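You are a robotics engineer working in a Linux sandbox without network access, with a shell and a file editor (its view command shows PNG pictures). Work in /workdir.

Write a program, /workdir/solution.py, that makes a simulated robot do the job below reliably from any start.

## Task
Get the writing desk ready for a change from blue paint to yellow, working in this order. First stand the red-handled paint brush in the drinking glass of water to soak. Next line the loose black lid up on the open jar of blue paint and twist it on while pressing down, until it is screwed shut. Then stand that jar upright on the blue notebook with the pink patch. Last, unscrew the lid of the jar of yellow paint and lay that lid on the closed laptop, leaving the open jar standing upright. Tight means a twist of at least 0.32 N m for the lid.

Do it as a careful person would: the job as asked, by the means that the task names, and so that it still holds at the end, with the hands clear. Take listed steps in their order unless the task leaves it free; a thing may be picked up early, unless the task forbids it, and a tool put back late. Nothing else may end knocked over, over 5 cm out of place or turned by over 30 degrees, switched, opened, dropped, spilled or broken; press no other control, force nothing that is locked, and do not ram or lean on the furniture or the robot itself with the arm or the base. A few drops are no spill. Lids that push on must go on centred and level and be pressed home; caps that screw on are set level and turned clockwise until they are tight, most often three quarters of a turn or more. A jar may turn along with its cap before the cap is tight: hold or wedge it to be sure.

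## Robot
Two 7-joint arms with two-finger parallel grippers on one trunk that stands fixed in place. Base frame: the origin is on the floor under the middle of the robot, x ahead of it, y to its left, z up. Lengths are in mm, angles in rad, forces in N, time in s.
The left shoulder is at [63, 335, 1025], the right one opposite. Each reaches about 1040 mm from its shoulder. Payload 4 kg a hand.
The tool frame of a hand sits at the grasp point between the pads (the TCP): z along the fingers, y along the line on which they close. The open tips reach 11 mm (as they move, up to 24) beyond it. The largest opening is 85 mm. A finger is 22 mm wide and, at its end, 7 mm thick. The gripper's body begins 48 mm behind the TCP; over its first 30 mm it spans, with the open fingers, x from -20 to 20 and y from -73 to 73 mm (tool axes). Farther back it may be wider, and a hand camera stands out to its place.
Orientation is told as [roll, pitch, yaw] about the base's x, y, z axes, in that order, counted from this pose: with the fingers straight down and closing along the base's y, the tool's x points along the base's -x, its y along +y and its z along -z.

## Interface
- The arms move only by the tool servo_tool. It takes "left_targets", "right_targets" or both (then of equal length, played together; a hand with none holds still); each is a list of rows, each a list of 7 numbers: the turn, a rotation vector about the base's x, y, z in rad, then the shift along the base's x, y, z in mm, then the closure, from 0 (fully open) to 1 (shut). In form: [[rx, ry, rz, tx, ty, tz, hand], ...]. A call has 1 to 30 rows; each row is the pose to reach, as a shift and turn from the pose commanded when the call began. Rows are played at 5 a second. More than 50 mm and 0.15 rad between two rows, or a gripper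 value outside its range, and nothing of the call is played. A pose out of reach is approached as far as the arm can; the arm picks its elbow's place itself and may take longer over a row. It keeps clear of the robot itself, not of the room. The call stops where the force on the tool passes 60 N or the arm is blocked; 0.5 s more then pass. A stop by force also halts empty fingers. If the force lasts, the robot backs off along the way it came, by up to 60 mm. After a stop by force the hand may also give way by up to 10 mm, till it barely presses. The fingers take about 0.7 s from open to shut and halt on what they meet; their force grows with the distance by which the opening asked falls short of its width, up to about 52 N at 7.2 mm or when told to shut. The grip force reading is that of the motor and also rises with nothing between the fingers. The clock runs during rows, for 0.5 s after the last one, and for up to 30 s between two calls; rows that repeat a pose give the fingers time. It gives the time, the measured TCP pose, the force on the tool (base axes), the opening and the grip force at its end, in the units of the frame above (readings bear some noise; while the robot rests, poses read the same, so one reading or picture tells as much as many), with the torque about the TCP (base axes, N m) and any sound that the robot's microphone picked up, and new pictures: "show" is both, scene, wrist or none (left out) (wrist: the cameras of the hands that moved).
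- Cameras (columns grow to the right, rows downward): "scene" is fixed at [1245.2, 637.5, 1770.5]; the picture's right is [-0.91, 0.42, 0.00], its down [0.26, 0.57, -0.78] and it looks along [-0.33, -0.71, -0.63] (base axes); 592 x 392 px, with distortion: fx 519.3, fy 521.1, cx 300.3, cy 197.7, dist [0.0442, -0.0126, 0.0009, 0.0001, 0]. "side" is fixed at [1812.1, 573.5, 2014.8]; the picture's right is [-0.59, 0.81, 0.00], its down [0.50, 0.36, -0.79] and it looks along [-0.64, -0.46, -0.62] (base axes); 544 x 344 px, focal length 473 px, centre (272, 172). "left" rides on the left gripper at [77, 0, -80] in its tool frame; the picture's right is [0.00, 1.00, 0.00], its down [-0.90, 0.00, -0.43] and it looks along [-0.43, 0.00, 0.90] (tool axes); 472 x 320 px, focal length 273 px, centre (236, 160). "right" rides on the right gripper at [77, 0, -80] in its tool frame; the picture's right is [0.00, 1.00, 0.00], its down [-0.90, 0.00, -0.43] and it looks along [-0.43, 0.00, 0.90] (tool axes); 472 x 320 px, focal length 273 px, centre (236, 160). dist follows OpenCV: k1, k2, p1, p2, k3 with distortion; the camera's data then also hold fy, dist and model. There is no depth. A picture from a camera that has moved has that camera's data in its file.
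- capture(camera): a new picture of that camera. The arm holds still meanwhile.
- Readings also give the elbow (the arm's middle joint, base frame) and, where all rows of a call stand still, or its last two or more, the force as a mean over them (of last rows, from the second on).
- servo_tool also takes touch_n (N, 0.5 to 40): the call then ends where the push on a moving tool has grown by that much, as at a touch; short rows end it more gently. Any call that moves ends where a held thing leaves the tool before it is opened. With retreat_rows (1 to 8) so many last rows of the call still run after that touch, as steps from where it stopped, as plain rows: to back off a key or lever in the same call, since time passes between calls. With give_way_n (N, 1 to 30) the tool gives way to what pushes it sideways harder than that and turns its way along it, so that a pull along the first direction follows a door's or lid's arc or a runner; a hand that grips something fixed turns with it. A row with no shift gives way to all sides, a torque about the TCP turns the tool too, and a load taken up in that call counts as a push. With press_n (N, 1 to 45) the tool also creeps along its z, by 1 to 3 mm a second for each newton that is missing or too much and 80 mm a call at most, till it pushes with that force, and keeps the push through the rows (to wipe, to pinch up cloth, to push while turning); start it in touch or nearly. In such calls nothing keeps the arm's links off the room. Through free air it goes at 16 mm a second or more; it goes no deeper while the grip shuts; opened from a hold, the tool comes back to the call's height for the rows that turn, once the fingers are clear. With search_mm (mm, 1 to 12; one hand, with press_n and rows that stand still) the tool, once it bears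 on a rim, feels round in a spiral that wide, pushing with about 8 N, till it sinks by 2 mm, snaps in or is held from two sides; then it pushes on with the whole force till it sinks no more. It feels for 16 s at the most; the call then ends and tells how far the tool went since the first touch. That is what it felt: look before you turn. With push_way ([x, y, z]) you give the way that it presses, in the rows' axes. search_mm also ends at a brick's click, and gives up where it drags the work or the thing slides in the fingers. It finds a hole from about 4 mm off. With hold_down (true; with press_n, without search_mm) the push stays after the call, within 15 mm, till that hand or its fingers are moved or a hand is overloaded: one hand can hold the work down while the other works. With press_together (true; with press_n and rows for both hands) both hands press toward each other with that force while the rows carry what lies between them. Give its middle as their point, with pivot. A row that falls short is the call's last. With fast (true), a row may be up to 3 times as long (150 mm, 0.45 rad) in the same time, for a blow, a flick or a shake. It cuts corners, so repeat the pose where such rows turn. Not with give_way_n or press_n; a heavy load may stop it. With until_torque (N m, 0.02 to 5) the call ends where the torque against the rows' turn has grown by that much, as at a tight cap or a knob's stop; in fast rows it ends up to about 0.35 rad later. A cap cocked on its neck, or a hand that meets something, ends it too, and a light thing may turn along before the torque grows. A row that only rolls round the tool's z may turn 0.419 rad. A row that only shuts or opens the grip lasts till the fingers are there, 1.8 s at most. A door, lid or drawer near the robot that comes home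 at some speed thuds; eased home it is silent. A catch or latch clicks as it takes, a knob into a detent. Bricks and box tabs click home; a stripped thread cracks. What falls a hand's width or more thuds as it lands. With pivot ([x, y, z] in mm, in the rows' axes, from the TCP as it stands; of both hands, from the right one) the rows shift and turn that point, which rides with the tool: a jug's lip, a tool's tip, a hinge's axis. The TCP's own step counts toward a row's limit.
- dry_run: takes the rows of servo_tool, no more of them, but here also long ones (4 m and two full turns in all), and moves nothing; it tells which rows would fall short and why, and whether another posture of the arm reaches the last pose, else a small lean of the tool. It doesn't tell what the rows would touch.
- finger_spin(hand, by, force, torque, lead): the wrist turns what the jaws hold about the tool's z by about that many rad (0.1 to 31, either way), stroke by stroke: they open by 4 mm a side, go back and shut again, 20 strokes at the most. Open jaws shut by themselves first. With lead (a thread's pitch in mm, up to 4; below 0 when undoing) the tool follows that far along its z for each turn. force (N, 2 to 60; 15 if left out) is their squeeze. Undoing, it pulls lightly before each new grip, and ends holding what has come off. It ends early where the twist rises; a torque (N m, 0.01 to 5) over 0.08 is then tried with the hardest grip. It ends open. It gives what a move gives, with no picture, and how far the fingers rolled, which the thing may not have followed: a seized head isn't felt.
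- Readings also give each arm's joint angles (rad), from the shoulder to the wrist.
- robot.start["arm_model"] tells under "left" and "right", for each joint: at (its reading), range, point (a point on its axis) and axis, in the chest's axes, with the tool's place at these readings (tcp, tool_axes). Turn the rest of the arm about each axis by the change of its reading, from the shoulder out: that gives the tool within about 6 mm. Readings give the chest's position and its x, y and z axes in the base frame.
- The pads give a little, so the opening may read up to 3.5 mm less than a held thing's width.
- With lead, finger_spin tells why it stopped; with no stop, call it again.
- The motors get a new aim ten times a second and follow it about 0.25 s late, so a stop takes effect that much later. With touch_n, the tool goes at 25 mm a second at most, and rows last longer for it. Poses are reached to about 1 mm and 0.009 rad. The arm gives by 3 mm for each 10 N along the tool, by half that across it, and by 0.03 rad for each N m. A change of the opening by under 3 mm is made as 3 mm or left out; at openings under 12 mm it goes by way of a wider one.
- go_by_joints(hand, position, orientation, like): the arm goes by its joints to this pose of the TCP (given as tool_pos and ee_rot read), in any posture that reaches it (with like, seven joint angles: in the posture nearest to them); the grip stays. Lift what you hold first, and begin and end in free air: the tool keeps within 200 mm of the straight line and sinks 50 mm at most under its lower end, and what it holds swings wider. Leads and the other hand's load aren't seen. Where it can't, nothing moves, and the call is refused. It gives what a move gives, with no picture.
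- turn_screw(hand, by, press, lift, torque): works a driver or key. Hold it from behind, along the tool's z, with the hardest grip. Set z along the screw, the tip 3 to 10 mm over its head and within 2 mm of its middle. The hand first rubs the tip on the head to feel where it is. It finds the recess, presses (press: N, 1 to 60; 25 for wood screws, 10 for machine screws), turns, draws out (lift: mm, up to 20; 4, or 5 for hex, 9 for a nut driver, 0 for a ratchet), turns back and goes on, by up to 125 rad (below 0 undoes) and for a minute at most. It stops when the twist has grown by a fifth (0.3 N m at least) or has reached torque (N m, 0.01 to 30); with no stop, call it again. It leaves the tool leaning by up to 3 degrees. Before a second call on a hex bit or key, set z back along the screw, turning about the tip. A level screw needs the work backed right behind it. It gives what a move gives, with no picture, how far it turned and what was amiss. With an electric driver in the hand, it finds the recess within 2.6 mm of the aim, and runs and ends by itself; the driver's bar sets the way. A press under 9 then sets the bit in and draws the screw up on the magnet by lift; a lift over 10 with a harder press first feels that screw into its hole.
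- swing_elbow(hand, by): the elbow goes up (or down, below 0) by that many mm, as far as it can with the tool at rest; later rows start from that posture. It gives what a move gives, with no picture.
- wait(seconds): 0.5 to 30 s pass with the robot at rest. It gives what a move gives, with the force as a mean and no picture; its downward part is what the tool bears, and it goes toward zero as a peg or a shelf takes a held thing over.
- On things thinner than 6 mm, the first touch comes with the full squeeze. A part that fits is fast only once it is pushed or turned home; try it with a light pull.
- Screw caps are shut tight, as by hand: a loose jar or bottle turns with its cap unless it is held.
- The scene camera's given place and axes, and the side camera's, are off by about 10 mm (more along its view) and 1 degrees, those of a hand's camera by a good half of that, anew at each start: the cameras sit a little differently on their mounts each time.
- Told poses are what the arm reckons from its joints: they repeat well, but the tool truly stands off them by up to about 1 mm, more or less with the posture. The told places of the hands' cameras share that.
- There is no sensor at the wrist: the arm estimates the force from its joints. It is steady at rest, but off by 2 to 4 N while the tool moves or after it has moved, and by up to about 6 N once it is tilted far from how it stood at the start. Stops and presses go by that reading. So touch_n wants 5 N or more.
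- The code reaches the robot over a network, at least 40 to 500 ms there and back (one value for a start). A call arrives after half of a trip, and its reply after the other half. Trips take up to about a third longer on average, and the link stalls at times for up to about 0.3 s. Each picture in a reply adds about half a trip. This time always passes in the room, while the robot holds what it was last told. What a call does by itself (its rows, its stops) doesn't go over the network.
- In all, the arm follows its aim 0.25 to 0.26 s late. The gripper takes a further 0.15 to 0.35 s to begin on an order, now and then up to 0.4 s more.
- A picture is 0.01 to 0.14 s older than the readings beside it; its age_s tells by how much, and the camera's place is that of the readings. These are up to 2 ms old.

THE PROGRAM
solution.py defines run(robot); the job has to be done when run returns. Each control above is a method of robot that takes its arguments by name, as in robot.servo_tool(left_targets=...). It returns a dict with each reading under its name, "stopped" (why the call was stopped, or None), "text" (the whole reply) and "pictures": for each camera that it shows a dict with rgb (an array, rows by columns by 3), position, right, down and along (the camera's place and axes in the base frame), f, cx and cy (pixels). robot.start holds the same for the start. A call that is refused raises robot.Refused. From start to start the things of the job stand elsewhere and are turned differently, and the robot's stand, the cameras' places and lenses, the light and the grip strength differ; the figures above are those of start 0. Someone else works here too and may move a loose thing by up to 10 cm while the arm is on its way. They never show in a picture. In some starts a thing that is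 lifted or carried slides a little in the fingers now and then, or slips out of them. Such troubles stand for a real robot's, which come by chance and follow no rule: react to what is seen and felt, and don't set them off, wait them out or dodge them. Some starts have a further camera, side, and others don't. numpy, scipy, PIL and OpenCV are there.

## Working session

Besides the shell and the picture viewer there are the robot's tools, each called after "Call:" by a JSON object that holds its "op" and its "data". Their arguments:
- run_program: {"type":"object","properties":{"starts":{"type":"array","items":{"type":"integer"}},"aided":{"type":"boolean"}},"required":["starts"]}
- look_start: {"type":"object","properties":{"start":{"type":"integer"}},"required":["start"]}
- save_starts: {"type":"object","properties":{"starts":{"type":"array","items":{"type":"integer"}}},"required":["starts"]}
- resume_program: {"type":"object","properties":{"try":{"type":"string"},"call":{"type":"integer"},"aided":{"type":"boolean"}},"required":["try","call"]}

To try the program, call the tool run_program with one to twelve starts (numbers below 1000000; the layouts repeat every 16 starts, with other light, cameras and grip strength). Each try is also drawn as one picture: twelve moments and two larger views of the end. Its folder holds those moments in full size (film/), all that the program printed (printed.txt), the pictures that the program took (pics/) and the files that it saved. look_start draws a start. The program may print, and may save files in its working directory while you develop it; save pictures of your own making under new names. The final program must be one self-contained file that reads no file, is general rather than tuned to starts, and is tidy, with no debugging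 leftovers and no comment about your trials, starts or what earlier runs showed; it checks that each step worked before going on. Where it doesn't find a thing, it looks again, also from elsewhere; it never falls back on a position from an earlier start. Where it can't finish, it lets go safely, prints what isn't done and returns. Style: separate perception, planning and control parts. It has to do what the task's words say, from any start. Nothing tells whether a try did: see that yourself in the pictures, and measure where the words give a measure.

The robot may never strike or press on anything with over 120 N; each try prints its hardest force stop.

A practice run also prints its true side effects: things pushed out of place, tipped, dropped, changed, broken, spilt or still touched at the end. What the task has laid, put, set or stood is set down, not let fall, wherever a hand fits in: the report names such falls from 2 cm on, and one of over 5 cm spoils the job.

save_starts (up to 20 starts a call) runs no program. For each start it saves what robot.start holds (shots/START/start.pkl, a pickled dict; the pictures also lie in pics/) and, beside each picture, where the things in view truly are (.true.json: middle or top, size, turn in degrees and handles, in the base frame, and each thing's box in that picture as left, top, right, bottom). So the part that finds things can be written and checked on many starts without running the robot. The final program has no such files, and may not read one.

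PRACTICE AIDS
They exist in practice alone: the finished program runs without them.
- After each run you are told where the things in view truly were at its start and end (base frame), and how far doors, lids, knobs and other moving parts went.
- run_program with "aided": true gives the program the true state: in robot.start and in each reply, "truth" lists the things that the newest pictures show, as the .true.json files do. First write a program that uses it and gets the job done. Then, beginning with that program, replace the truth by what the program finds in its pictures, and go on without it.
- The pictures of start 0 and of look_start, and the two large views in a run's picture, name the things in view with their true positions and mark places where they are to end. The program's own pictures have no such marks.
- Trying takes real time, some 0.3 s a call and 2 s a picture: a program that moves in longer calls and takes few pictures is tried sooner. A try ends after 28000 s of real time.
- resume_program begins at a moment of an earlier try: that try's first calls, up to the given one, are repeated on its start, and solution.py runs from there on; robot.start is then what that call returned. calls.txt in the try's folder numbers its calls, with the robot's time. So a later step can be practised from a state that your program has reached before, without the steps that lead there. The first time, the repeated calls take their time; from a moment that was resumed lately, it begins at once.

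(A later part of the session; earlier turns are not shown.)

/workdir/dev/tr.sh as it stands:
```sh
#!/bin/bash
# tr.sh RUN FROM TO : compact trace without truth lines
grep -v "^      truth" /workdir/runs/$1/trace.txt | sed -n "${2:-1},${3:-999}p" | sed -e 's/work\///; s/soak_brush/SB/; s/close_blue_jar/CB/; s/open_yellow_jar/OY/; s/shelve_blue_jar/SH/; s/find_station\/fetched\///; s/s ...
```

Call:
{"op": "run_program", "data": {"starts": [2002,2021,2036,2057,2065,2092,2110,2127]}}

```text
start 2002: the program ran to its end; ended at 319 s after 152 calls; force stops 0; side effects: none; picture: runs/030_start2002/film.png
truly, at the start (base frame, mm): paint brush middle [469.0, -532.0, 776.0], turned -135.0 degrees; water glass top [769.0, -486.0, 770.0], turned -90.0 degrees; paint jar middle [740.0, -310.0, 795.0], turned -47.0 degrees; notebook middle [541.0, -541.0, 766.0], turned 138.0 degrees; paint jar middle [785.0, -234.0, 795.0], turned 135.0 degrees; laptop middle [1040.0, -145.0, 766.0], turned -162.0 degrees; desk lamp arm middle [621.0, -737.0, 1034.0], turned to -0.3 degrees (shut -10.0, open 80.0); knitted scarf middle [349.0, 177.0, 699.0], its own corners [[333.0, 95.0, 504.0], [515.0, 234.0, 557.0], [347.0, 238.0, 382.0], [291.0, 152.0, 388.0]], 12% lying open; desk lamp head middle [683.0, -682.0, 1223.0], turned to 0.0 degrees (shut -50.0, open 10.0); potted snake plant middle [375.0, -847.0, 895.0], turned 135.0 degrees; charm drawing middle [567.0, -878.0, 1145.0], turned 171.0 degrees; charm drawing middle [568.0, -878.0, 1009.0], turned 171.0 degrees; stone middle [305.0, -813.0, 807.0], turned 171.0 degrees; desk lamp switch middle [598.0, -670.0, 795.0], turned to -0.0 degrees (shut 0.0, open 50.0); window planter middle [106.0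, -762.0, 915.0], turned 171.0 degrees; charm drawing middle [566.0, -878.0, 1284.0], turned 171.0 degrees
truly, at the end (base frame, mm): paint brush middle [779.0, -513.0, 878.0], turned -166.0 degrees; water glass top [769.0, -486.0, 770.0], turned -90.0 degrees; paint jar middle [721.0, -292.0, 795.0], turned -46.0 degrees; notebook middle [541.0, -541.0, 766.0], turned 138.0 degrees; paint jar middle [785.0, -234.0, 795.0], turned 135.0 degrees; laptop middle [1040.0, -145.0, 766.0], turned -162.0 degrees; drinking glass middle [769.0, -486.0, 823.0], turned -90.0 degrees; lid middle [617.0, -388.0, 769.0], turned 133.0 degrees; lid middle [786.0, -234.0, 826.0], turned 135.0 degrees; brush pen middle [926.0, -578.0, 995.0], turned -135.0 degrees; binder clip jaw middle [875.0, -590.0, 1139.0], turned to -0.0 degrees (shut 0.0, open 30.0); binder clip jaw middle [852.0, -613.0, 1139.0], turned to -0.0 degrees (shut 0.0, open 30.0); reminder note middle [997.0, -558.0, 977.0], turned -135.0 degrees; woven desk mat middle [934.0, -276.0, 761.0], its own corners [[1313.0, -157.0, 761.0], [1058.0, 103.0, 761.0], [558.0, -386.0, 761.0], [812.0, -645.0, 761.0]], 100% lying open; glasses case middle [755.0, -691.0, 784.0], turned 139.0 degrees; desk tray middle [686.0, -679.0, 783.0], turned 135.0 degrees
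truly, parts that move: desk lamp arm turns from -10 (shut) to 80 (open) degrees: -0.3 at the start, -0.3 to -0.3 on the way, -0.3 at the end; desk lamp head turns from -50 (shut) to 10 (open) degrees: 0 at the start, 0 to 0 on the way, 0 at the end; desk lamp switch turns from 0 (shut) to 50 (open) degrees: -0 at the start, -0 to -0 on the way, -0 at the end; binder clip jaw turns from 0 (shut) to 30 (open) degrees: -0 at the start, -0 to -0 on the way, -0 at the end; binder clip jaw turns from 0 (shut) to 30 (open) degrees: -0 at the start, -0 to -0 on the way, -0 at the end; binder clip jaw turns from 0 (shut) to 30 (open) degrees: -0 at the start, -0 to -0 on the way, -0 at the end; binder clip jaw turns from 0 (shut) to 30 (open) degrees: -0 at the start, -0 to -0 on the way, -0 at the end; binder clip jaw turns from 0 (shut) to 30 (open) degrees: -0 at the start, -0 to -0 on the way, -0 at the end
While trying to stand the brush in the glass: there is no room for the hand at the glass.
While trying to stand the brush in the glass: there is no room for the hand at the glass.
While trying to stand the brush in the glass: there is no room for the hand at the glass.
While looking the desk over: there is no free way for the right hand.
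Stopping: there is no free way for the right hand.
Not done: screw the lid onto the blue jar; stand the blue jar on the notebook; lay the yellow jar's lid on the laptop.

start 2021: the program ran to its end; ended at 208 s after 91 calls; force stops 0; side effects: none; picture: runs/030_start2021/film.png
truly, at the start (base frame, mm): paint brush middle [398.0, -462.0, 776.0], turned -135.0 degrees; water glass top [714.0, -416.0, 770.0], turned 89.0 degrees; paint jar middle [639.0, -337.0, 795.0], turned -148.0 degrees; notebook middle [470.0, -470.0, 766.0], turned 138.0 degrees; paint jar middle [715.0, -163.0, 795.0], turned 135.0 degrees; laptop middle [916.0, -237.0, 766.0], turned -136.0 degrees; desk lamp arm middle [551.0, -667.0, 1034.0], turned to -0.3 degrees (shut -10.0, open 80.0); desk lamp head middle [613.0, -611.0, 1223.0], turned to 0.0 degrees (shut -50.0, open 10.0); charm drawing middle [496.0, -808.0, 1145.0], turned 171.0 degrees; charm drawing middle [497.0, -808.0, 1009.0], turned 171.0 degrees; charm drawing middle [495.0, -807.0, 1284.0], turned 171.0 degrees; desk lamp switch middle [527.0, -599.0, 795.0], turned to -0.0 degrees (shut 0.0, open 50.0); potted snake plant middle [304.0, -776.0, 895.0], turned 135.0 degrees; fair pass middle [706.0, -671.0, 1220.0], turned -135.0 degrees; fair pass middle [692.0, -657.0, 1285.0], turned -135.0 degrees; fair pass middle [729.0, -623.0, 1250.0], turned -135.0 degrees
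truly, at the end (base frame, mm): paint brush middle [726.0, -443.0, 878.0], turned -167.0 degrees; water glass top [714.0, -416.0, 770.0], turned 89.0 degrees; paint jar middle [610.0, -267.0, 795.0], turned -148.0 degrees; notebook middle [470.0, -470.0, 766.0], turned 138.0 degrees; paint jar middle [715.0, -163.0, 795.0], turned 135.0 degrees; laptop middle [916.0, -237.0, 766.0], turned -136.0 degrees; drinking glass middle [714.0, -416.0, 823.0], turned 89.0 degrees; brush pen middle [856.0, -508.0, 995.0], turned -135.0 degrees; lid middle [715.0, -163.0, 826.0], turned 135.0 degrees; lid middle [545.0, -318.0, 769.0], turned 134.0 degrees; binder clip middle [807.0, -523.0, 1135.0], turned 135.0 degrees; binder clip jaw middle [804.0, -520.0, 1139.0], turned to -0.0 degrees (shut 0.0, open 30.0); binder clip jaw middle [781.0, -542.0, 1139.0], turned to -0.0 degrees (shut 0.0, open 30.0); reminder note middle [926.0, -488.0, 977.0], turned -135.0 degrees; woven desk mat middle [863.0, -205.0, 761.0], its own corners [[1243.0, -86.0, 761.0], [988.0, 173.0, 761.0], [487.0, -315.0, 761.0], [742.0, -575.0, 761.0]], 100% lying open; pin box middle [933.0, -396.0, 1168.0], turned -135.0 degrees
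truly, parts that move: desk lamp arm turns from -10 (shut) to 80 (open) degrees: -0.3 at the start, -0.3 to -0.3 on the way, -0.3 at the end; desk lamp head turns from -50 (shut) to 10 (open) degrees: 0 at the start, 0 to 0 on the way, 0 at the end; desk lamp switch turns from 0 (shut) to 50 (open) degrees: -0 at the start, -0 to -0 on the way, -0 at the end; binder clip jaw turns from 0 (shut) to 30 (open) degrees: -0 at the start, -0 to -0 on the way, -0 at the end; binder clip jaw turns from 0 (shut) to 30 (open) degrees: -0 at the start, -0 to -0 on the way, -0 at the end; binder clip jaw turns from 0 (shut) to 30 (open) degrees: -0 at the start, -0 to -0 on the way, -0 at the end; laptop lid turns from 0 (shut) to 105 (open) degrees: -0 at the start, -0 to -0 on the way, -0 at the end; binder clip jaw turns from 0 (shut) to 30 (open) degrees: -0 at the start, -0 to -0 on the way, -0 at the end
While trying to stand the brush in the glass: there is no free way for the right hand.
While looking the desk over: there is no free way for the right hand.
Stopping: there is no free way for the right hand.
Not done: screw the lid onto the blue jar; stand the blue jar on the notebook; lay the yellow jar's lid on the laptop.

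start 2036: the program ran to its end; ended at 376 s after 139 calls; force stops 1, the hardest at 60 N; side effects: none; picture: runs/030_start2036/film.png
truly, at the start (base frame, mm): paint brush middle [504.0, -497.0, 776.0], turned -135.0 degrees; water glass top [776.0, -408.0, 770.0], turned -126.0 degrees; paint jar middle [897.0, -424.0, 795.0], turned 128.0 degrees; notebook middle [576.0, -506.0, 766.0], turned 138.0 degrees; paint jar middle [821.0, -198.0, 795.0], turned 135.0 degrees; laptop middle [1078.0, -109.0, 766.0], turned -19.0 degrees; desk lamp arm middle [657.0, -702.0, 1034.0], turned to -0.3 degrees (shut -10.0, open 80.0); desk lamp head middle [719.0, -646.0, 1223.0], turned to 0.0 degrees (shut -50.0, open 10.0); potted snake plant middle [410.0, -812.0, 895.0], turned 135.0 degrees; knitted scarf middle [385.0, 213.0, 699.0], its own corners [[368.0, 130.0, 504.0], [550.0, 269.0, 557.0], [382.0, 273.0, 382.0], [326.0, 187.0, 388.0]], 12% lying open; charm drawing middle [602.0, -843.0, 1145.0], turned 171.0 degrees; stone middle [340.0, -778.0, 807.0], turned 171.0 degrees; window planter middle [141.0, -726.0, 915.0], turned 171.0 degrees; charm drawing middle [603.0, -843.0, 1009.0], turned 171.0 degrees; desk lamp switch middle [633.0, -634.0, 795.0], turned to -0.0 degrees (shut 0.0, open 50.0); charm drawing middle [601.0, -843.0, 1284.0], turned 171.0 degrees
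truly, at the end (base frame, mm): paint brush middle [760.0, -425.0, 878.0], turned -124.0 degrees; paint jar middle [720.0, -284.0, 795.0], turned 80.0 degrees; notebook middle [576.0, -506.0, 766.0], turned 138.0 degrees; paint jar middle [820.0, -199.0, 795.0], turned 134.0 degrees; laptop middle [1078.0, -109.0, 766.0], turned -19.0 degrees; drinking glass middle [737.0, -406.0, 824.0], turned -123.0 degrees; lid middle [591.0, -492.0, 779.0], turned 135.0 degrees; lid middle [820.0, -199.0, 826.0], turned 134.0 degrees; desk lamp switch middle [633.0, -634.0, 795.0], turned to -0.0 degrees (shut 0.0, open 50.0); brush pen middle [962.0, -543.0, 995.0], turned -135.0 degrees; binder clip jaw middle [887.0, -578.0, 1139.0], turned to -0.0 degrees (shut 0.0, open 30.0); binder clip jaw middle [910.0, -555.0, 1139.0], turned to -0.0 degrees (shut 0.0, open 30.0); desk tray middle [721.0, -643.0, 783.0], turned 135.0 degrees; desk lamp arm middle [657.0, -702.0, 1034.0], turned to -0.3 degrees (shut -10.0, open 80.0); desk lamp middle [653.0, -660.0, 789.0], turned 135.0 degrees; glasses case middle [791.0, -656.0, 784.0], turned 139.0 degrees
truly, parts that move: desk lamp arm turns from -10 (shut) to 80 (open) degrees: -0.3 at the start, -0.3 to -0.3 on the way, -0.3 at the end; desk lamp head turns from -50 (shut) to 10 (open) degrees: 0 at the start, 0 to 0.1 on the way, 0.1 at the end; desk lamp switch turns from 0 (shut) to 50 (open) degrees: -0 at the start, -0 to -0 on the way, -0 at the end; binder clip jaw turns from 0 (shut) to 30 (open) degrees: -0 at the start, -0 to -0 on the way, -0 at the end; binder clip jaw turns from 0 (shut) to 30 (open) degrees: -0 at the start, -0 to -0 on the way, -0 at the end; binder clip jaw turns from 0 (shut) to 30 (open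) degrees: -0 at the start, -0 to -0 on the way, -0 at the end; binder clip jaw turns from 0 (shut) to 30 (open) degrees: -0 at the start, -0 to -0 on the way, -0 at the end; binder clip jaw turns from 0 (shut) to 30 (open) degrees: -0 at the start, -0 to -0 on the way, -0 at the end
While trying to stand the brush in the glass: the right hand was stopped in row 1 (right hand): the force on the tool passed its limit at 60 N (the readings are from after the stop); the commanded pose is now the measured one.
While looking the desk over: there is no free way for the right hand.
Stopping: there is no free way for the right hand.
Not done: screw the lid onto the blue jar; stand the blue jar on the notebook; lay the yellow jar's lid on the laptop.

start 2057: the program ran to its end; ended at 1046 s after 416 calls; force stops 0; side effects: none; picture: runs/030_start2057/film.png
truly, at the start (base frame, mm): paint brush middle [504.0, -497.0, 776.0], turned -135.0 degrees; water glass top [755.0, -308.0, 770.0], turned 31.0 degrees; paint jar middle [875.0, -419.0, 795.0], turned 171.0 degrees; notebook middle [576.0, -506.0, 766.0], turned 138.0 degrees; paint jar middle [821.0, -198.0, 795.0], turned 135.0 degrees; laptop middle [1052.0, -98.0, 766.0], turned -53.0 degrees; desk lamp arm middle [657.0, -702.0, 1034.0], turned to -0.3 degrees (shut -10.0, open 80.0); desk lamp head middle [719.0, -646.0, 1223.0], turned to 0.0 degrees (shut -50.0, open 10.0); lid middle [651.0, -354.0, 769.0], turned 135.0 degrees; desk lamp switch middle [633.0, -634.0, 795.0], turned to -0.0 degrees (shut 0.0, open 50.0); potted snake plant middle [410.0, -812.0, 895.0], turned 135.0 degrees; desk lamp middle [653.0, -660.0, 789.0], turned 135.0 degrees; drinking glass middle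 [755.0, -308.0, 824.0], turned 31.0 degrees; knitted scarf middle [385.0, 213.0, 699.0], its own corners [[368.0, 130.0, 504.0], [550.0, 269.0, 557.0], [382.0, 273.0, 382.0], [326.0, 187.0, 388.0]], 12% lying open; charm drawing middle [603.0, -843.0, 1009.0], turned 171.0 degrees; charm drawing middle [602.0, -843.0, 1145.0], turned 171.0 degrees
truly, at the end (base frame, mm): paint brush middle [776.0, -328.0, 877.0], turned 113.0 degrees; water glass top [755.0, -308.0, 770.0], turned 31.0 degrees; paint jar middle [627.0, -350.0, 795.0], turned -174.0 degrees; notebook middle [576.0, -505.0, 766.0], turned 138.0 degrees; paint jar middle [821.0, -198.0, 795.0], turned 135.0 degrees; laptop middle [1052.0, -98.0, 766.0], turned -53.0 degrees; drinking glass middle [755.0, -308.0, 823.0], turned 31.0 degrees; lid middle [821.0, -199.0, 826.0], turned 135.0 degrees; lid middle [592.0, -491.0, 779.0], turned 134.0 degrees; woven desk mat middle [969.0, -241.0, 761.0], its own corners [[1349.0, -122.0, 761.0], [1094.0, 138.0, 761.0], [593.0, -350.0, 761.0], [848.0, -610.0, 761.0]], 100% lying open; brush pen middle [962.0, -543.0, 995.0], turned -135.0 degrees; binder clip jaw middle [910.0, -555.0, 1139.0], turned to -0.0 degrees (shut 0.0, open 30.0); binder clip jaw middle [887.0, -578.0, 1139.0], turned to -0.0 degrees (shut 0.0, open 30.0); desk lamp switch middle [633.0, -634.0, 795.0], turned to -0.0 degrees (shut 0.0, open 50.0); reminder note middle [1032.0, -523.0, 977.0], turned -135.0 degrees; pin box middle [1039.0, -431.0, 1168.0], turned -135.0 degrees
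truly, parts that move: desk lamp arm turns from -10 (shut) to 80 (open) degrees: -0.3 at the start, -0.3 to -0.3 on the way, -0.3 at the end; desk lamp head turns from -50 (shut) to 10 (open) degrees: 0 at the start, 0 to 0 on the way, 0 at the end; desk lamp switch turns from 0 (shut) to 50 (open) degrees: -0 at the start, -0 to -0 on the way, -0 at the end; binder clip jaw turns from 0 (shut) to 30 (open) degrees: -0 at the start, -0 to -0 on the way, -0 at the end; binder clip jaw turns from 0 (shut) to 30 (open) degrees: -0 at the start, -0 to -0 on the way, -0 at the end; binder clip jaw turns from 0 (shut) to 30 (open) degrees: -0 at the start, -0 to -0 on the way, -0 at the end; binder clip jaw turns from 0 (shut) to 30 (open) degrees: -0 at the start, -0 to -0 on the way, -0 at the end; binder clip jaw turns from 0 (shut) to 30 (open) degrees: -0 at the start, -0 to -0 on the way, -0 at the end
While trying to stand the brush in the glass: the lid is no longer where it was.
While trying to stand the brush in the glass: the lid is no longer where it was.
While trying to stand the brush in the glass: the lid is no longer where it was.
While trying to stand the brush in the glass: the lid is no longer where it was.
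While trying to stand the brush in the glass: the lid is no longer where it was.
While trying to stand the brush in the glass: the lid is no longer where it was.
While trying to stand the brush in the glass: the lid is no longer where it was.
While trying to stand the brush in the glass: the lid is no longer where it was.
While trying to stand the brush in the glass: the lid is no longer where it was.
While trying to stand the brush in the glass: the lid is no longer where it was.
Stopping: too many attempts have failed.
Not done: screw the lid onto the blue jar; stand the blue jar on the notebook; lay the yellow jar's lid on the laptop.

start 2065: the program ran to its end; ended at 253 s after 106 calls; force stops 0; side effects: none; picture: runs/030_start2065/film.png
truly, at the start (base frame, mm): paint brush middle [469.0, -532.0, 776.0], turned -135.0 degrees; water glass top [822.0, -355.0, 770.0], turned -57.0 degrees; paint jar middle [872.0, -442.0, 795.0], turned 55.0 degrees; notebook middle [541.0, -541.0, 766.0], turned 138.0 degrees; paint jar middle [786.0, -234.0, 795.0], turned 135.0 degrees; laptop middle [1021.0, -124.0, 766.0], turned -55.0 degrees; desk lamp arm middle [621.0, -737.0, 1034.0], turned to -0.3 degrees (shut -10.0, open 80.0); desk lamp switch middle [598.0, -670.0, 795.0], turned to -0.0 degrees (shut 0.0, open 50.0); lid middle [616.0, -390.0, 769.0], turned 133.0 degrees; desk lamp head middle [683.0, -682.0, 1223.0], turned to 0.0 degrees (shut -50.0, open 10.0); desk lamp middle [617.0, -695.0, 789.0], turned 135.0 degrees; potted snake plant middle [375.0, -847.0, 895.0], turned 135.0 degrees; charm drawing middle [568.0, -878.0, 1009.0], turned 171.0 degrees; desk tray middle [686.0, -679.0, 783.0], turned 135.0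 degrees; charm drawing middle [567.0, -878.0, 1145.0], turned 171.0 degrees; stone middle [305.0, -813.0, 807.0], turned 171.0 degrees
truly, at the end (base frame, mm): paint brush middle [824.0, -357.0, 878.0], turned -135.0 degrees; water glass top [803.0, -336.0, 770.0], turned -58.0 degrees; paint jar middle [647.0, -374.0, 795.0], turned 55.0 degrees; notebook middle [541.0, -541.0, 766.0], turned 138.0 degrees; paint jar middle [786.0, -234.0, 795.0], turned 135.0 degrees; laptop middle [1021.0, -124.0, 766.0], turned -55.0 degrees; lid middle [786.0, -235.0, 826.0], turned 135.0 degrees; drinking glass middle [803.0, -336.0, 823.0], turned -58.0 degrees; woven desk mat middle [934.0, -276.0, 761.0], its own corners [[1313.0, -157.0, 761.0], [1058.0, 103.0, 761.0], [558.0, -386.0, 761.0], [812.0, -645.0, 761.0]], 100% lying open; brush pen middle [926.0, -578.0, 995.0], turned -135.0 degrees; reminder note middle [997.0, -558.0, 977.0], turned -135.0 degrees; pin box middle [1004.0, -467.0, 1168.0], turned -135.0 degrees; binder clip middle [878.0, -593.0, 1135.0], turned 135.0 degrees; lid middle [547.0, -519.0, 779.0], turned 134.0 degrees; binder clip jaw middle [875.0, -590.0, 1139.0], turned to -0.0 degrees (shut 0.0, open 30.0); laptop lid middle [1019.0, -126.0, 775.0], turned to -0.0 degrees (shut 0.0, open 105.0)
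truly, parts that move: desk lamp arm turns from -10 (shut) to 80 (open) degrees: -0.3 at the start, -0.3 to -0.3 on the way, -0.3 at the end; desk lamp switch turns from 0 (shut) to 50 (open) degrees: -0 at the start, -0 to -0 on the way, -0 at the end; desk lamp head turns from -50 (shut) to 10 (open) degrees: 0 at the start, 0 to 0.1 on the way, 0.1 at the end; binder clip jaw turns from 0 (shut) to 30 (open) degrees: -0 at the start, -0 to -0 on the way, -0 at the end; laptop lid turns from 0 (shut) to 105 (open) degrees: -0 at the start, -0 to -0 on the way, -0 at the end; binder clip jaw turns from 0 (shut) to 30 (open) degrees: -0 at the start, -0 to -0 on the way, -0 at the end; binder clip jaw turns from 0 (shut) to 30 (open) degrees: -0 at the start, -0 to -0 on the way, -0 at the end; binder clip jaw turns from 0 (shut) to 30 (open) degrees: -0 at the start, -0 to -0 on the way, -0 at the end
While looking the desk over: there is no free way for the right hand.
Stopping: there is no free way for the right hand.
Not done: screw the lid onto the blue jar; stand the blue jar on the notebook; lay the yellow jar's lid on the laptop.

start 2092: the program ran to its end; ended at 390 s after 187 calls; force stops 0; side effects: none; picture: runs/030_start2092/film.png
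truly, at the start (base frame, mm): paint brush middle [469.0, -532.0, 776.0], turned -135.0 degrees; water glass top [795.0, -489.0, 770.0], turned 68.0 degrees; paint jar middle [712.0, -301.0, 795.0], turned -48.0 degrees; notebook middle [541.0, -541.0, 766.0], turned 138.0 degrees; paint jar middle [785.0, -234.0, 795.0], turned 135.0 degrees; laptop middle [1077.0, -141.0, 766.0], turned 47.0 degrees; desk lamp arm middle [621.0, -737.0, 1034.0], turned to -0.3 degrees (shut -10.0, open 80.0); potted snake plant middle [375.0, -847.0, 895.0], turned 135.0 degrees; charm drawing middle [568.0, -878.0, 1009.0], turned 171.0 degrees; charm drawing middle [567.0, -878.0, 1145.0], turned 171.0 degrees; desk lamp switch middle [598.0, -670.0, 795.0], turned to -0.0 degrees (shut 0.0, open 50.0); desk lamp head middle [683.0, -682.0, 1223.0], turned to 0.0 degrees (shut -50.0, open 10.0); stone middle [305.0, -813.0, 807.0], turned 171.0 degrees; desk lamp middle [617.0, -695.0, 789.0], turned 135.0 degrees; knitted scarf middle [349.0, 177.0, 699.0], its own corners [[333.0, 95.0, 504.0], [515.0, 234.0, 557.0], [347.0, 238.0, 382.0], [291.0, 152.0, 388.0]], 12% lying open; charm drawing middle [566.0, -878.0, 1284.0], turned 171.0 degrees
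truly, at the end (base frame, mm): paint brush middle [808.0, -515.0, 878.0], turned -126.0 degrees; water glass top [795.0, -489.0, 770.0], turned 68.0 degrees; paint jar middle [558.0, -497.0, 806.0], turned -50.0 degrees; notebook middle [541.0, -541.0, 766.0], turned 138.0 degrees; paint jar middle [785.0, -234.0, 795.0], turned 135.0 degrees; laptop middle [1077.0, -141.0, 766.0], turned 47.0 degrees; lid middle [558.0, -497.0, 837.0], turned -116.0 degrees; desk lamp arm middle [621.0, -737.0, 1034.0], turned to -0.3 degrees (shut -10.0, open 80.0); desk lamp head middle [683.0, -682.0, 1223.0], turned to 0.1 degrees (shut -50.0, open 10.0); drinking glass middle [796.0, -489.0, 823.0], turned 68.0 degrees; binder clip jaw middle [852.0, -613.0, 1139.0], turned to -0.0 degrees (shut 0.0, open 30.0); desk lamp switch middle [598.0, -670.0, 795.0], turned to -0.0 degrees (shut 0.0, open 50.0); binder clip jaw middle [875.0, -590.0, 1139.0], turned to -0.0 degrees (shut 0.0, open 30.0); lid middle [786.0, -234.0, 826.0], turned 135.0 degrees; desk lamp middle [617.0, -695.0, 789.0], turned 135.0 degrees; fair pass middle [814.0, -708.0, 1210.0], turned -135.0 degrees
truly, parts that move: desk lamp arm turns from -10 (shut) to 80 (open) degrees: -0.3 at the start, -0.3 to -0.3 on the way, -0.3 at the end; desk lamp switch turns from 0 (shut) to 50 (open) degrees: -0 at the start, -0 to -0 on the way, -0 at the end; desk lamp head turns from -50 (shut) to 10 (open) degrees: 0 at the start, 0 to 0.1 on the way, 0.1 at the end; binder clip jaw turns from 0 (shut) to 30 (open) degrees: -0 at the start, -0 to -0 on the way, -0 at the end; binder clip jaw turns from 0 (shut) to 30 (open) degrees: -0 at the start, -0 to -0 on the way, -0 at the end; binder clip jaw turns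 from 0 (shut) to 30 (open) degrees: -0 at the start, -0 to -0 on the way, -0 at the end; binder clip jaw turns from 0 (shut) to 30 (open) degrees: -0 at the start, -0 to -0 on the way, -0 at the end; binder clip jaw turns from 0 (shut) to 30 (open) degrees: -0 at the start, -0 to -0 on the way, -0 at the end
While looking the desk over: there is no sign of the notebook.
Stopping: there is no sign of the notebook.
Not done: lay the yellow jar's lid on the laptop.

start 2110: the program ran to its end; ended at 194 s after 75 calls; force stops 0; side effects: none; picture: runs/030_start2110/film.png
truly, at the start (base frame, mm): paint brush middle [433.0, -497.0, 776.0], turned -135.0 degrees; water glass top [758.0, -417.0, 770.0], turned -11.0 degrees; paint jar middle [862.0, -319.0, 795.0], turned 171.0 degrees; notebook middle [506.0, -506.0, 766.0], turned 138.0 degrees; paint jar middle [750.0, -198.0, 795.0], turned 135.0 degrees; laptop middle [1032.0, -171.0, 766.0], turned -57.0 degrees; desk lamp arm middle [586.0, -702.0, 1034.0], turned to -0.3 degrees (shut -10.0, open 80.0); lid middle [750.0, -199.0, 826.0], turned 135.0 degrees; desk lamp head middle [648.0, -646.0, 1223.0], turned to 0.0 degrees (shut -50.0, open 10.0); charm drawing middle [532.0, -843.0, 1145.0], turned 171.0 degrees; charm drawing middle [533.0, -843.0, 1009.0], turned 171.0 degrees; potted snake plant middle [340.0, -812.0, 895.0], turned 135.0 degrees; desk lamp switch middle [562.0, -634.0, 795.0], turned to -0.0 degrees (shut 0.0, open 50.0); lid middle [580.0, -354.0, 769.0], turned 134.0 degrees; stone middle [269.0, -778.0, 807.0], turned 171.0 degrees; desk lamp middle [582.0, -660.0, 789.0], turned 135.0 degrees
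truly, at the end (base frame, mm): paint brush middle [786.0, -426.0, 878.0], turned -113.0 degrees; water glass top [758.0, -417.0, 770.0], turned -11.0 degrees; paint jar middle [655.0, -290.0, 795.0], turned 110.0 degrees; notebook middle [506.0, -506.0, 766.0], turned 138.0 degrees; paint jar middle [750.0, -198.0, 795.0], turned 135.0 degrees; laptop middle [1032.0, -171.0, 766.0], turned -57.0 degrees; drinking glass middle [758.0, -417.0, 823.0], turned -11.0 degrees; lid middle [580.0, -354.0, 769.0], turned 134.0 degrees; lid middle [750.0, -199.0, 826.0], turned 135.0 degrees; brush pen middle [891.0, -543.0, 995.0], turned -135.0 degrees; binder clip jaw middle [839.0, -555.0, 1139.0], turned to -0.0 degrees (shut 0.0, open 30.0); binder clip jaw middle [817.0, -578.0, 1139.0], turned to -0.0 degrees (shut 0.0, open 30.0); reminder note middle [961.0, -523.0, 977.0], turned -135.0 degrees; desk tray middle [650.0, -644.0, 783.0], turned 135.0 degrees; glasses case middle [720.0, -656.0, 784.0], turned 139.0 degrees; woven desk mat middle [899.0, -241.0, 761.0], its own corners [[1278.0, -122.0, 761.0], [1023.0, 138.0, 761.0], [522.0, -350.0, 761.0], [777.0, -610.0, 761.0]], 100% lying open
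truly, parts that move: desk lamp arm turns from -10 (shut) to 80 (open) degrees: -0.3 at the start, -0.3 to -0.3 on the way, -0.3 at the end; desk lamp head turns from -50 (shut) to 10 (open) degrees: 0 at the start, 0 to 0 on the way, 0 at the end; desk lamp switch turns from 0 (shut) to 50 (open) degrees: -0 at the start, -0 to -0 on the way, -0 at the end; binder clip jaw turns from 0 (shut) to 30 (open) degrees: -0 at the start, -0 to -0 on the way, -0 at the end; binder clip jaw turns from 0 (shut) to 30 (open) degrees: -0 at the start, -0 to -0 on the way, -0 at the end; binder clip jaw turns from 0 (shut) to 30 (open) degrees: -0 at the start, -0 to -0 on the way, -0 at the end; binder clip jaw turns from 0 (shut) to 30 (open) degrees: -0 at the start, -0 to -0 on the way, -0 at the end; laptop lid turns from 0 (shut) to 105 (open) degrees: -0 at the start, -0 to -0 on the way, -0 at the end
While looking the desk over: there is no free way for the right hand.
Stopping: there is no free way for the right hand.
Not done: screw the lid onto the blue jar; stand the blue jar on the notebook; lay the yellow jar's lid on the laptop.

start 2127: the program ran to its end; ended at 190 s after 76 calls; force stops 0; side effects: none; picture: runs/030_start2127/film.png
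truly, at the start (base frame, mm): paint brush middle [504.0, -497.0, 776.0], turned -135.0 degrees; water glass top [830.0, -445.0, 770.0], turned -127.0 degrees; paint jar middle [752.0, -317.0, 795.0], turned -34.0 degrees; notebook middle [576.0, -506.0, 766.0], turned 138.0 degrees; paint jar middle [821.0, -198.0, 795.0], turned 135.0 degrees; laptop middle [1061.0, -293.0, 766.0], turned -135.0 degrees; desk lamp arm middle [657.0, -702.0, 1034.0], turned to -0.3 degrees (shut -10.0, open 80.0); lid middle [651.0, -353.0, 769.0], turned 135.0 degrees; desk lamp switch middle [633.0, -634.0, 795.0], turned to -0.0 degrees (shut 0.0, open 50.0); desk lamp middle [653.0, -660.0, 789.0], turned 135.0 degrees; desk lamp head middle [719.0, -646.0, 1223.0], turned to 0.0 degrees (shut -50.0, open 10.0); potted snake plant middle [410.0, -812.0, 895.0], turned 135.0 degrees; lid middle [821.0, -199.0, 826.0], turned 135.0 degrees; desk tray middle [721.0, -644.0, 783.0], turned 135.0 degrees; stone middle [340.0, -778.0, 807.0], turned 171.0 degrees; charm drawing middle [603.0, -843.0, 1009.0], turned 171.0 degrees
truly, at the end (base frame, mm): paint brush middle [851.0, -466.0, 878.0], turned -128.0 degrees; water glass top [830.0, -445.0, 770.0], turned -127.0 degrees; paint jar middle [726.0, -289.0, 795.0], turned -37.0 degrees; notebook middle [576.0, -506.0, 766.0], turned 138.0 degrees; paint jar middle [821.0, -198.0, 795.0], turned 135.0 degrees; laptop middle [1061.0, -293.0, 766.0], turned -135.0 degrees; drinking glass middle [830.0, -445.0, 823.0], turned -127.0 degrees; brush pen middle [962.0, -543.0, 995.0], turned -135.0 degrees; lid middle [651.0, -353.0, 769.0], turned 135.0 degrees; lid middle [821.0, -199.0, 826.0], turned 135.0 degrees; binder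 clip jaw middle [910.0, -555.0, 1139.0], turned to -0.0 degrees (shut 0.0, open 30.0); binder clip jaw middle [887.0, -578.0, 1139.0], turned to -0.0 degrees (shut 0.0, open 30.0); reminder note middle [1032.0, -523.0, 977.0], turned -135.0 degrees; glasses case middle [791.0, -656.0, 784.0], turned 139.0 degrees; desk tray middle [721.0, -644.0, 783.0], turned 135.0 degrees; desk lamp switch middle [633.0, -634.0, 795.0], turned to -0.0 degrees (shut 0.0, open 50.0)
truly, parts that move: desk lamp arm turns from -10 (shut) to 80 (open) degrees: -0.3 at the start, -0.3 to -0.3 on the way, -0.3 at the end; desk lamp switch turns from 0 (shut) to 50 (open) degrees: -0 at the start, -0 to -0 on the way, -0 at the end; desk lamp head turns from -50 (shut) to 10 (open) degrees: 0 at the start, 0 to 0 on the way, 0 at the end; binder clip jaw turns from 0 (shut) to 30 (open) degrees: -0 at the start, -0 to -0 on the way, -0 at the end; binder clip jaw turns from 0 (shut) to 30 (open) degrees: -0 at the start, -0 to -0 on the way, -0 at the end; binder clip jaw turns from 0 (shut) to 30 (open) degrees: -0 at the start, -0 to -0 on the way, -0 at the end; binder clip jaw turns from 0 (shut) to 30 (open) degrees: -0 at the start, -0 to -0 on the way, -0 at the end; binder clip jaw turns from 0 (shut) to 30 (open) degrees: -0 at the start, -0 to -0 on the way, -0 at the end
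While looking the desk over: there is no free way for the right hand.
Stopping: there is no free way for the right hand.
Not done: screw the lid onto the blue jar; stand the blue jar on the notebook; lay the yellow jar's lid on the laptop.
```

```bash
cd /workdir/dev; for s in 2127 2110 2065; do echo == $s; Q=1 ./tr.sh 030_start$s | tail -22 | cut -c1-215; done
```

```text
== 2127
63 SB/take_brush/look right
   > find_brush_again [502.4 -496.7 776.2][0.69 -0.72 0.00] 0.2s
64 151.3 SB/take_brush/approach/move R 19 {'touch_n': 12} [540.9 -535.4 797.5] h-46.3 t-0.2 w36.5 F [-0 -3 3] Tz [0.05] oTz [0.01] q [-0.3 0.8 0.2 1.6 -0.2 0.8 -0.3] 
65 153.3 SB/take_brush/grasp/open_to R 2  [540.9 -535.3 797.5] h-46.3 t-0.2 w8.7 g46 F [-0 -3 3] Tz [0.04] oTz [0.00] q [-0.3 0.8 0.2 1.6 -0.2 0.8 -0.3] 
66 154.8 SB/take_brush/move R 3  [540.6 -536.7 822.6] h-46.0 t0.0 w8.7 F [0 -0 0] Tz [0.02] oTz [0.02] q [-0.3 0.7 0.2 1.5 -0.1 0.9 -0.3] 
   > plan_travel [583 -494 823] [820 -423 1088] 1.7s
67 164.2 SB/stand_brush/travel/move R 30  [751.8 -444.2 1009.7] h-15.2 t53.2 w8.7 F [1 -2 3] Tz [0.14] oTz [-0.04] q [0.1 0.5 0.3 1.7 -0.0 -0.0 -0.2] 
68 168.4 SB/stand_brush/travel/move R 13  [848.2 -451.5 1088.0] h-14.9 t75.0 w8.7 F [-1 -2 2] Tz [0.10] oTz [-0.04] q [0.2 0.7 0.4 1.6 -0.1 -0.4 -0.2] 
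69 SB/stand_brush/watch_glass/look left
   > glass_change 0.000 0.1s
   > find_held_brush [-175.7 0.0 18.9][1.00 0.00 0.03] expected [-175.0 0.0 21.5] 0.8s
70 171.6 SB/stand_brush/move R 4  [841.8 -456.7 1089.2] h-40.1 t77.1 w8.7 F [0 -2 3] Tz [-0.08] oTz [-0.18] q [0.7 1.2 1.4 1.4 -0.7 0.2 -0.4] 
71 178.3 SB/stand_brush R 29 {'touch_n': 7} [842.2 -457.3 947.9] h-40.0 t76.7 w8.7 F [1 -3 4] Tz [0.08] oTz [-0.18] q [0.7 1.4 1.3 1.5 -0.8 -0.0 -0.5] 
72 SB/stand_brush/watch_glass/look left
   > glass_change 0.077 0.0s
73 180.7 SB/stand_brush/release/open_to R 2  [842.1 -457.4 947.6] h-40.0 t76.6 w35.9 F [1 -3 4] Tz [0.11] oTz [-0.13] q [0.7 1.4 1.3 1.5 -0.8 -0.0 -0.5] 
74 185.5 SB/stand_brush/release/move R 8  [775.6 -401.0 968.4] h-39.8 t76.6 w35.9 F [1 -2 2] Tz [-0.10] oTz [-0.14] q [0.8 1.1 0.9 1.7 -1.4 -0.4 0.3] 
75 187.6 look_round/survey/open_to R 2  [775.6 -401.2 968.2] h-40.0 t76.6 w84.7 F [1 -2 2] Tz [-0.11] oTz [-0.17] q [0.8 1.1 0.9 1.7 -1.4 -0.4 0.3] 
PRINT While looking the desk over: there is no free way for the right hand.
76 189.3 look_round/survey/open_to R 2  [775.6 -401.2 968.2] h-40.0 t76.6 w84.7 F [1 -2 2] Tz [-0.11] oTz [-0.16] q [0.8 1.1 0.9 1.7 -1.4 -0.4 0.3] 
PRINT Stopping: there is no free way for the right hand.
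PRINT Not done: screw the lid onto the blue jar; stand the blue jar on the notebook; lay the yellow jar's lid on the laptop.
== 2110
61 153.8 SB/take_brush/travel/move R 18  [471.0 -533.9 887.7] h-44.0 t-0.1 w36.3 F [-1 0 -0] Tz [-0.16] oTz [0.29] q [-0.2 0.5 0.3 1.7 -0.2 0.9 -0.1] 
62 SB/take_brush/look right
   > find_brush_again [430.5 -496.3 776.2][0.71 -0.70 0.00] 0.1s
63 159.1 SB/take_brush/approach/move R 19 {'touch_n': 12} [469.9 -534.6 797.8] h-44.5 t-0.1 w36.3 F [-2 1 1] Tz [0.05] oTz [0.27] q [-0.3 0.7 0.3 1.8 -0.3 0.7 -0.1] 
64 161.2 SB/take_brush/grasp/open_to R 2  [469.7 -534.6 797.6] h-44.5 t0.0 w8.9 g49 F [-2 1 1] Tz [0.04] oTz [0.27] q [-0.3 0.7 0.3 1.8 -0.3 0.7 -0.1] 
65 163.5 SB/take_brush/move R 3  [469.0 -535.8 821.8] h-45.0 t0.1 w8.9 F [-0 0 1] Tz [-0.23] oTz [0.28] q [-0.3 0.6 0.3 1.8 -0.2 0.7 -0.1] 
66 171.2 SB/stand_brush/travel/move R 30  [673.6 -415.6 1013.0] h-14.7 t46.0 w8.9 F [2 -1 -1] Tz [-0.14] oTz [0.26] q [0.2 0.4 0.4 1.9 -0.0 0.1 -0.1] 
67 175.7 SB/stand_brush/travel/move R 18  [776.5 -422.8 1087.2] h-14.9 t74.9 w8.9 F [5 -2 -1] Tz [0.07] oTz [0.17] q [0.4 0.6 0.6 1.9 -0.0 -0.5 -0.3] 
68 SB/stand_brush/watch_glass/look left
   > glass_change 0.000 0.1s
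   > find_held_brush [-175.0 0.0 22.9][1.00 0.00 0.00] expected [-175.0 -0.0 21.5] 0.8s
69 178.3 SB/stand_brush/move R 1  [775.4 -424.5 1088.2] h-20.1 t74.8 w8.9 F [3 -3 -4] Tz [0.12] oTz [0.23] q [0.5 0.6 0.8 1.8 -0.2 -0.4 -0.3] 
70 185.0 SB/stand_brush R 29 {'touch_n': 7} [774.6 -422.7 947.7] h-20.1 t75.3 w8.9 F [4 -3 -2] Tz [0.06] oTz [0.25] q [0.4 0.9 0.6 1.9 -0.3 -0.8 -0.4] 
71 SB/stand_brush/watch_glass/look left
   > glass_change 0.060 0.0s
72 187.3 SB/stand_brush/release/open_to R 2  [774.6 -422.7 947.9] h-20.1 t75.3 w36.3 F [4 -3 -2] Tz [0.07] oTz [0.23] q [0.4 0.9 0.6 1.9 -0.3 -0.8 -0.4] 
73 189.8 SB/stand_brush/release/move R 8  [692.6 -392.8 971.0] h-20.0 t75.3 w36.3 F [2 -2 0] Tz [0.06] oTz [0.21] q [0.6 0.8 0.7 2.2 -0.3 -0.9 -0.3] 
74 191.9 look_round/survey/open_to R 2  [692.8 -393.1 970.5] h-20.1 t75.3 w85.1 F [2 -2 0] Tz [0.05] oTz [0.21] q [0.6 0.8 0.7 2.2 -0.3 -0.9 -0.3] 
PRINT While looking the desk over: there is no free way for the right hand.
75 193.5 look_round/survey/open_to R 2  [692.8 -393.2 970.5] h-20.1 t75.3 w85.1 F [2 -2 0] Tz [0.05] oTz [0.20] q [0.6 0.8 0.7 2.2 -0.3 -0.9 -0.3] 
PRINT Stopping: there is no free way for the right hand.
PRINT Not done: screw the lid onto the blue jar; stand the blue jar on the notebook; lay the yellow jar's lid on the laptop.
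== 2065
92 216.5 SB/take_brush/travel/move R 18  [509.8 -567.8 888.1] h-42.8 t-0.0 w36.4 F [-0 1 -2] Tz [0.15] oTz [0.11] q [-0.1 0.7 0.7 1.5 -0.5 1.1 0.1] 
93 SB/take_brush/look right
   > find_brush_again [467.8 -532.2 776.2][0.71 -0.71 0.00] 0.2s
94 221.3 SB/take_brush/approach/move R 19 {'touch_n': 12} [506.6 -571.0 796.9] h-44.9 t-0.1 w36.4 F [-1 1 0] Tz [0.01] oTz [0.06] q [-0.1 0.8 0.6 1.6 -0.6 0.9 0.2] 
95 222.9 SB/take_brush/grasp/open_to R 2  [506.5 -571.0 797.0] h-44.9 t-0.1 w8.8 g47 F [-1 0 0] Tz [0.01] oTz [0.07] q [-0.1 0.8 0.6 1.6 -0.6 0.9 0.2] 
96 224.9 SB/take_brush/move R 3  [507.2 -571.0 823.4] h-44.9 t-0.1 w8.8 F [-1 2 0] Tz [-0.15] oTz [0.06] q [-0.1 0.8 0.7 1.6 -0.6 0.9 0.2] 
97 232.2 SB/stand_brush/travel/move R 30  [664.6 -462.1 1002.3] h-14.8 t43.6 w8.8 F [1 3 -2] Tz [-0.43] oTz [-0.02] q [0.1 0.4 0.4 1.9 -0.6 0.2 0.5] 
98 237.4 SB/stand_brush/travel/move R 23  [823.6 -341.8 1086.7] h-14.9 t75.2 w8.8 F [-1 3 -1] Tz [-0.56] oTz [0.05] q [0.2 0.6 0.1 1.7 -0.7 -0.5 0.5] 
99 SB/stand_brush/watch_glass/look left
   > glass_change 0.000 0.1s
   > find_held_brush [-174.3 0.0 25.5][1.00 0.00 -0.03] expected [-175.0 -0.0 21.5] 0.8s
100 240.2 SB/stand_brush/move R 5  [818.2 -350.1 1088.3] h-45.1 t73.0 w8.8 F [0 2 -1] Tz [-0.45] oTz [0.13] q [0.4 0.8 0.2 1.2 -1.8 -0.9 1.2] 
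101 246.6 SB/stand_brush R 29 {'touch_n': 7} [819.0 -350.7 945.8] h-45.0 t73.3 w8.8 F [-1 4 0] Tz [-0.39] oTz [0.11] q [0.5 1.0 0.3 1.3 -1.6 -0.9 0.8] 
102 SB/stand_brush/watch_glass/look left
   > glass_change 0.083 0.0s
103 248.2 SB/stand_brush/release/open_to R 2  [819.0 -350.7 946.9] h-45.0 t73.3 w36.4 F [0 3 0] Tz [-0.36] oTz [0.12] q [0.5 1.0 0.3 1.3 -1.6 -0.9 0.9] 
104 250.4 SB/stand_brush/release/move R 8  [758.3 -290.0 972.1] h-45.0 t73.4 w36.4 F [-2 4 1] Tz [-0.26] oTz [0.12] q [0.6 0.9 0.2 1.5 -1.7 -1.0 0.8] 
105 252.0 look_round/survey/open_to R 2  [758.2 -289.9 971.9] h-45.0 t73.4 w85.0 F [-2 3 1] Tz [-0.25] oTz [0.12] q [0.6 0.9 0.2 1.5 -1.7 -1.0 0.8] 
PRINT While looking the desk over: there is no free way for the right hand.
106 253.4 look_round/survey/open_to R 2  [758.2 -289.9 971.9] h-45.0 t73.4 w85.0 F [-2 3 1] Tz [-0.27] oTz [0.12] q [0.6 0.9 0.2 1.5 -1.7 -1.0 0.8] 
PRINT Stopping: there is no free way for the right hand.
PRINT Not done: screw the lid onto the blue jar; stand the blue jar on the notebook; lay the yellow jar's lid on the laptop.
```

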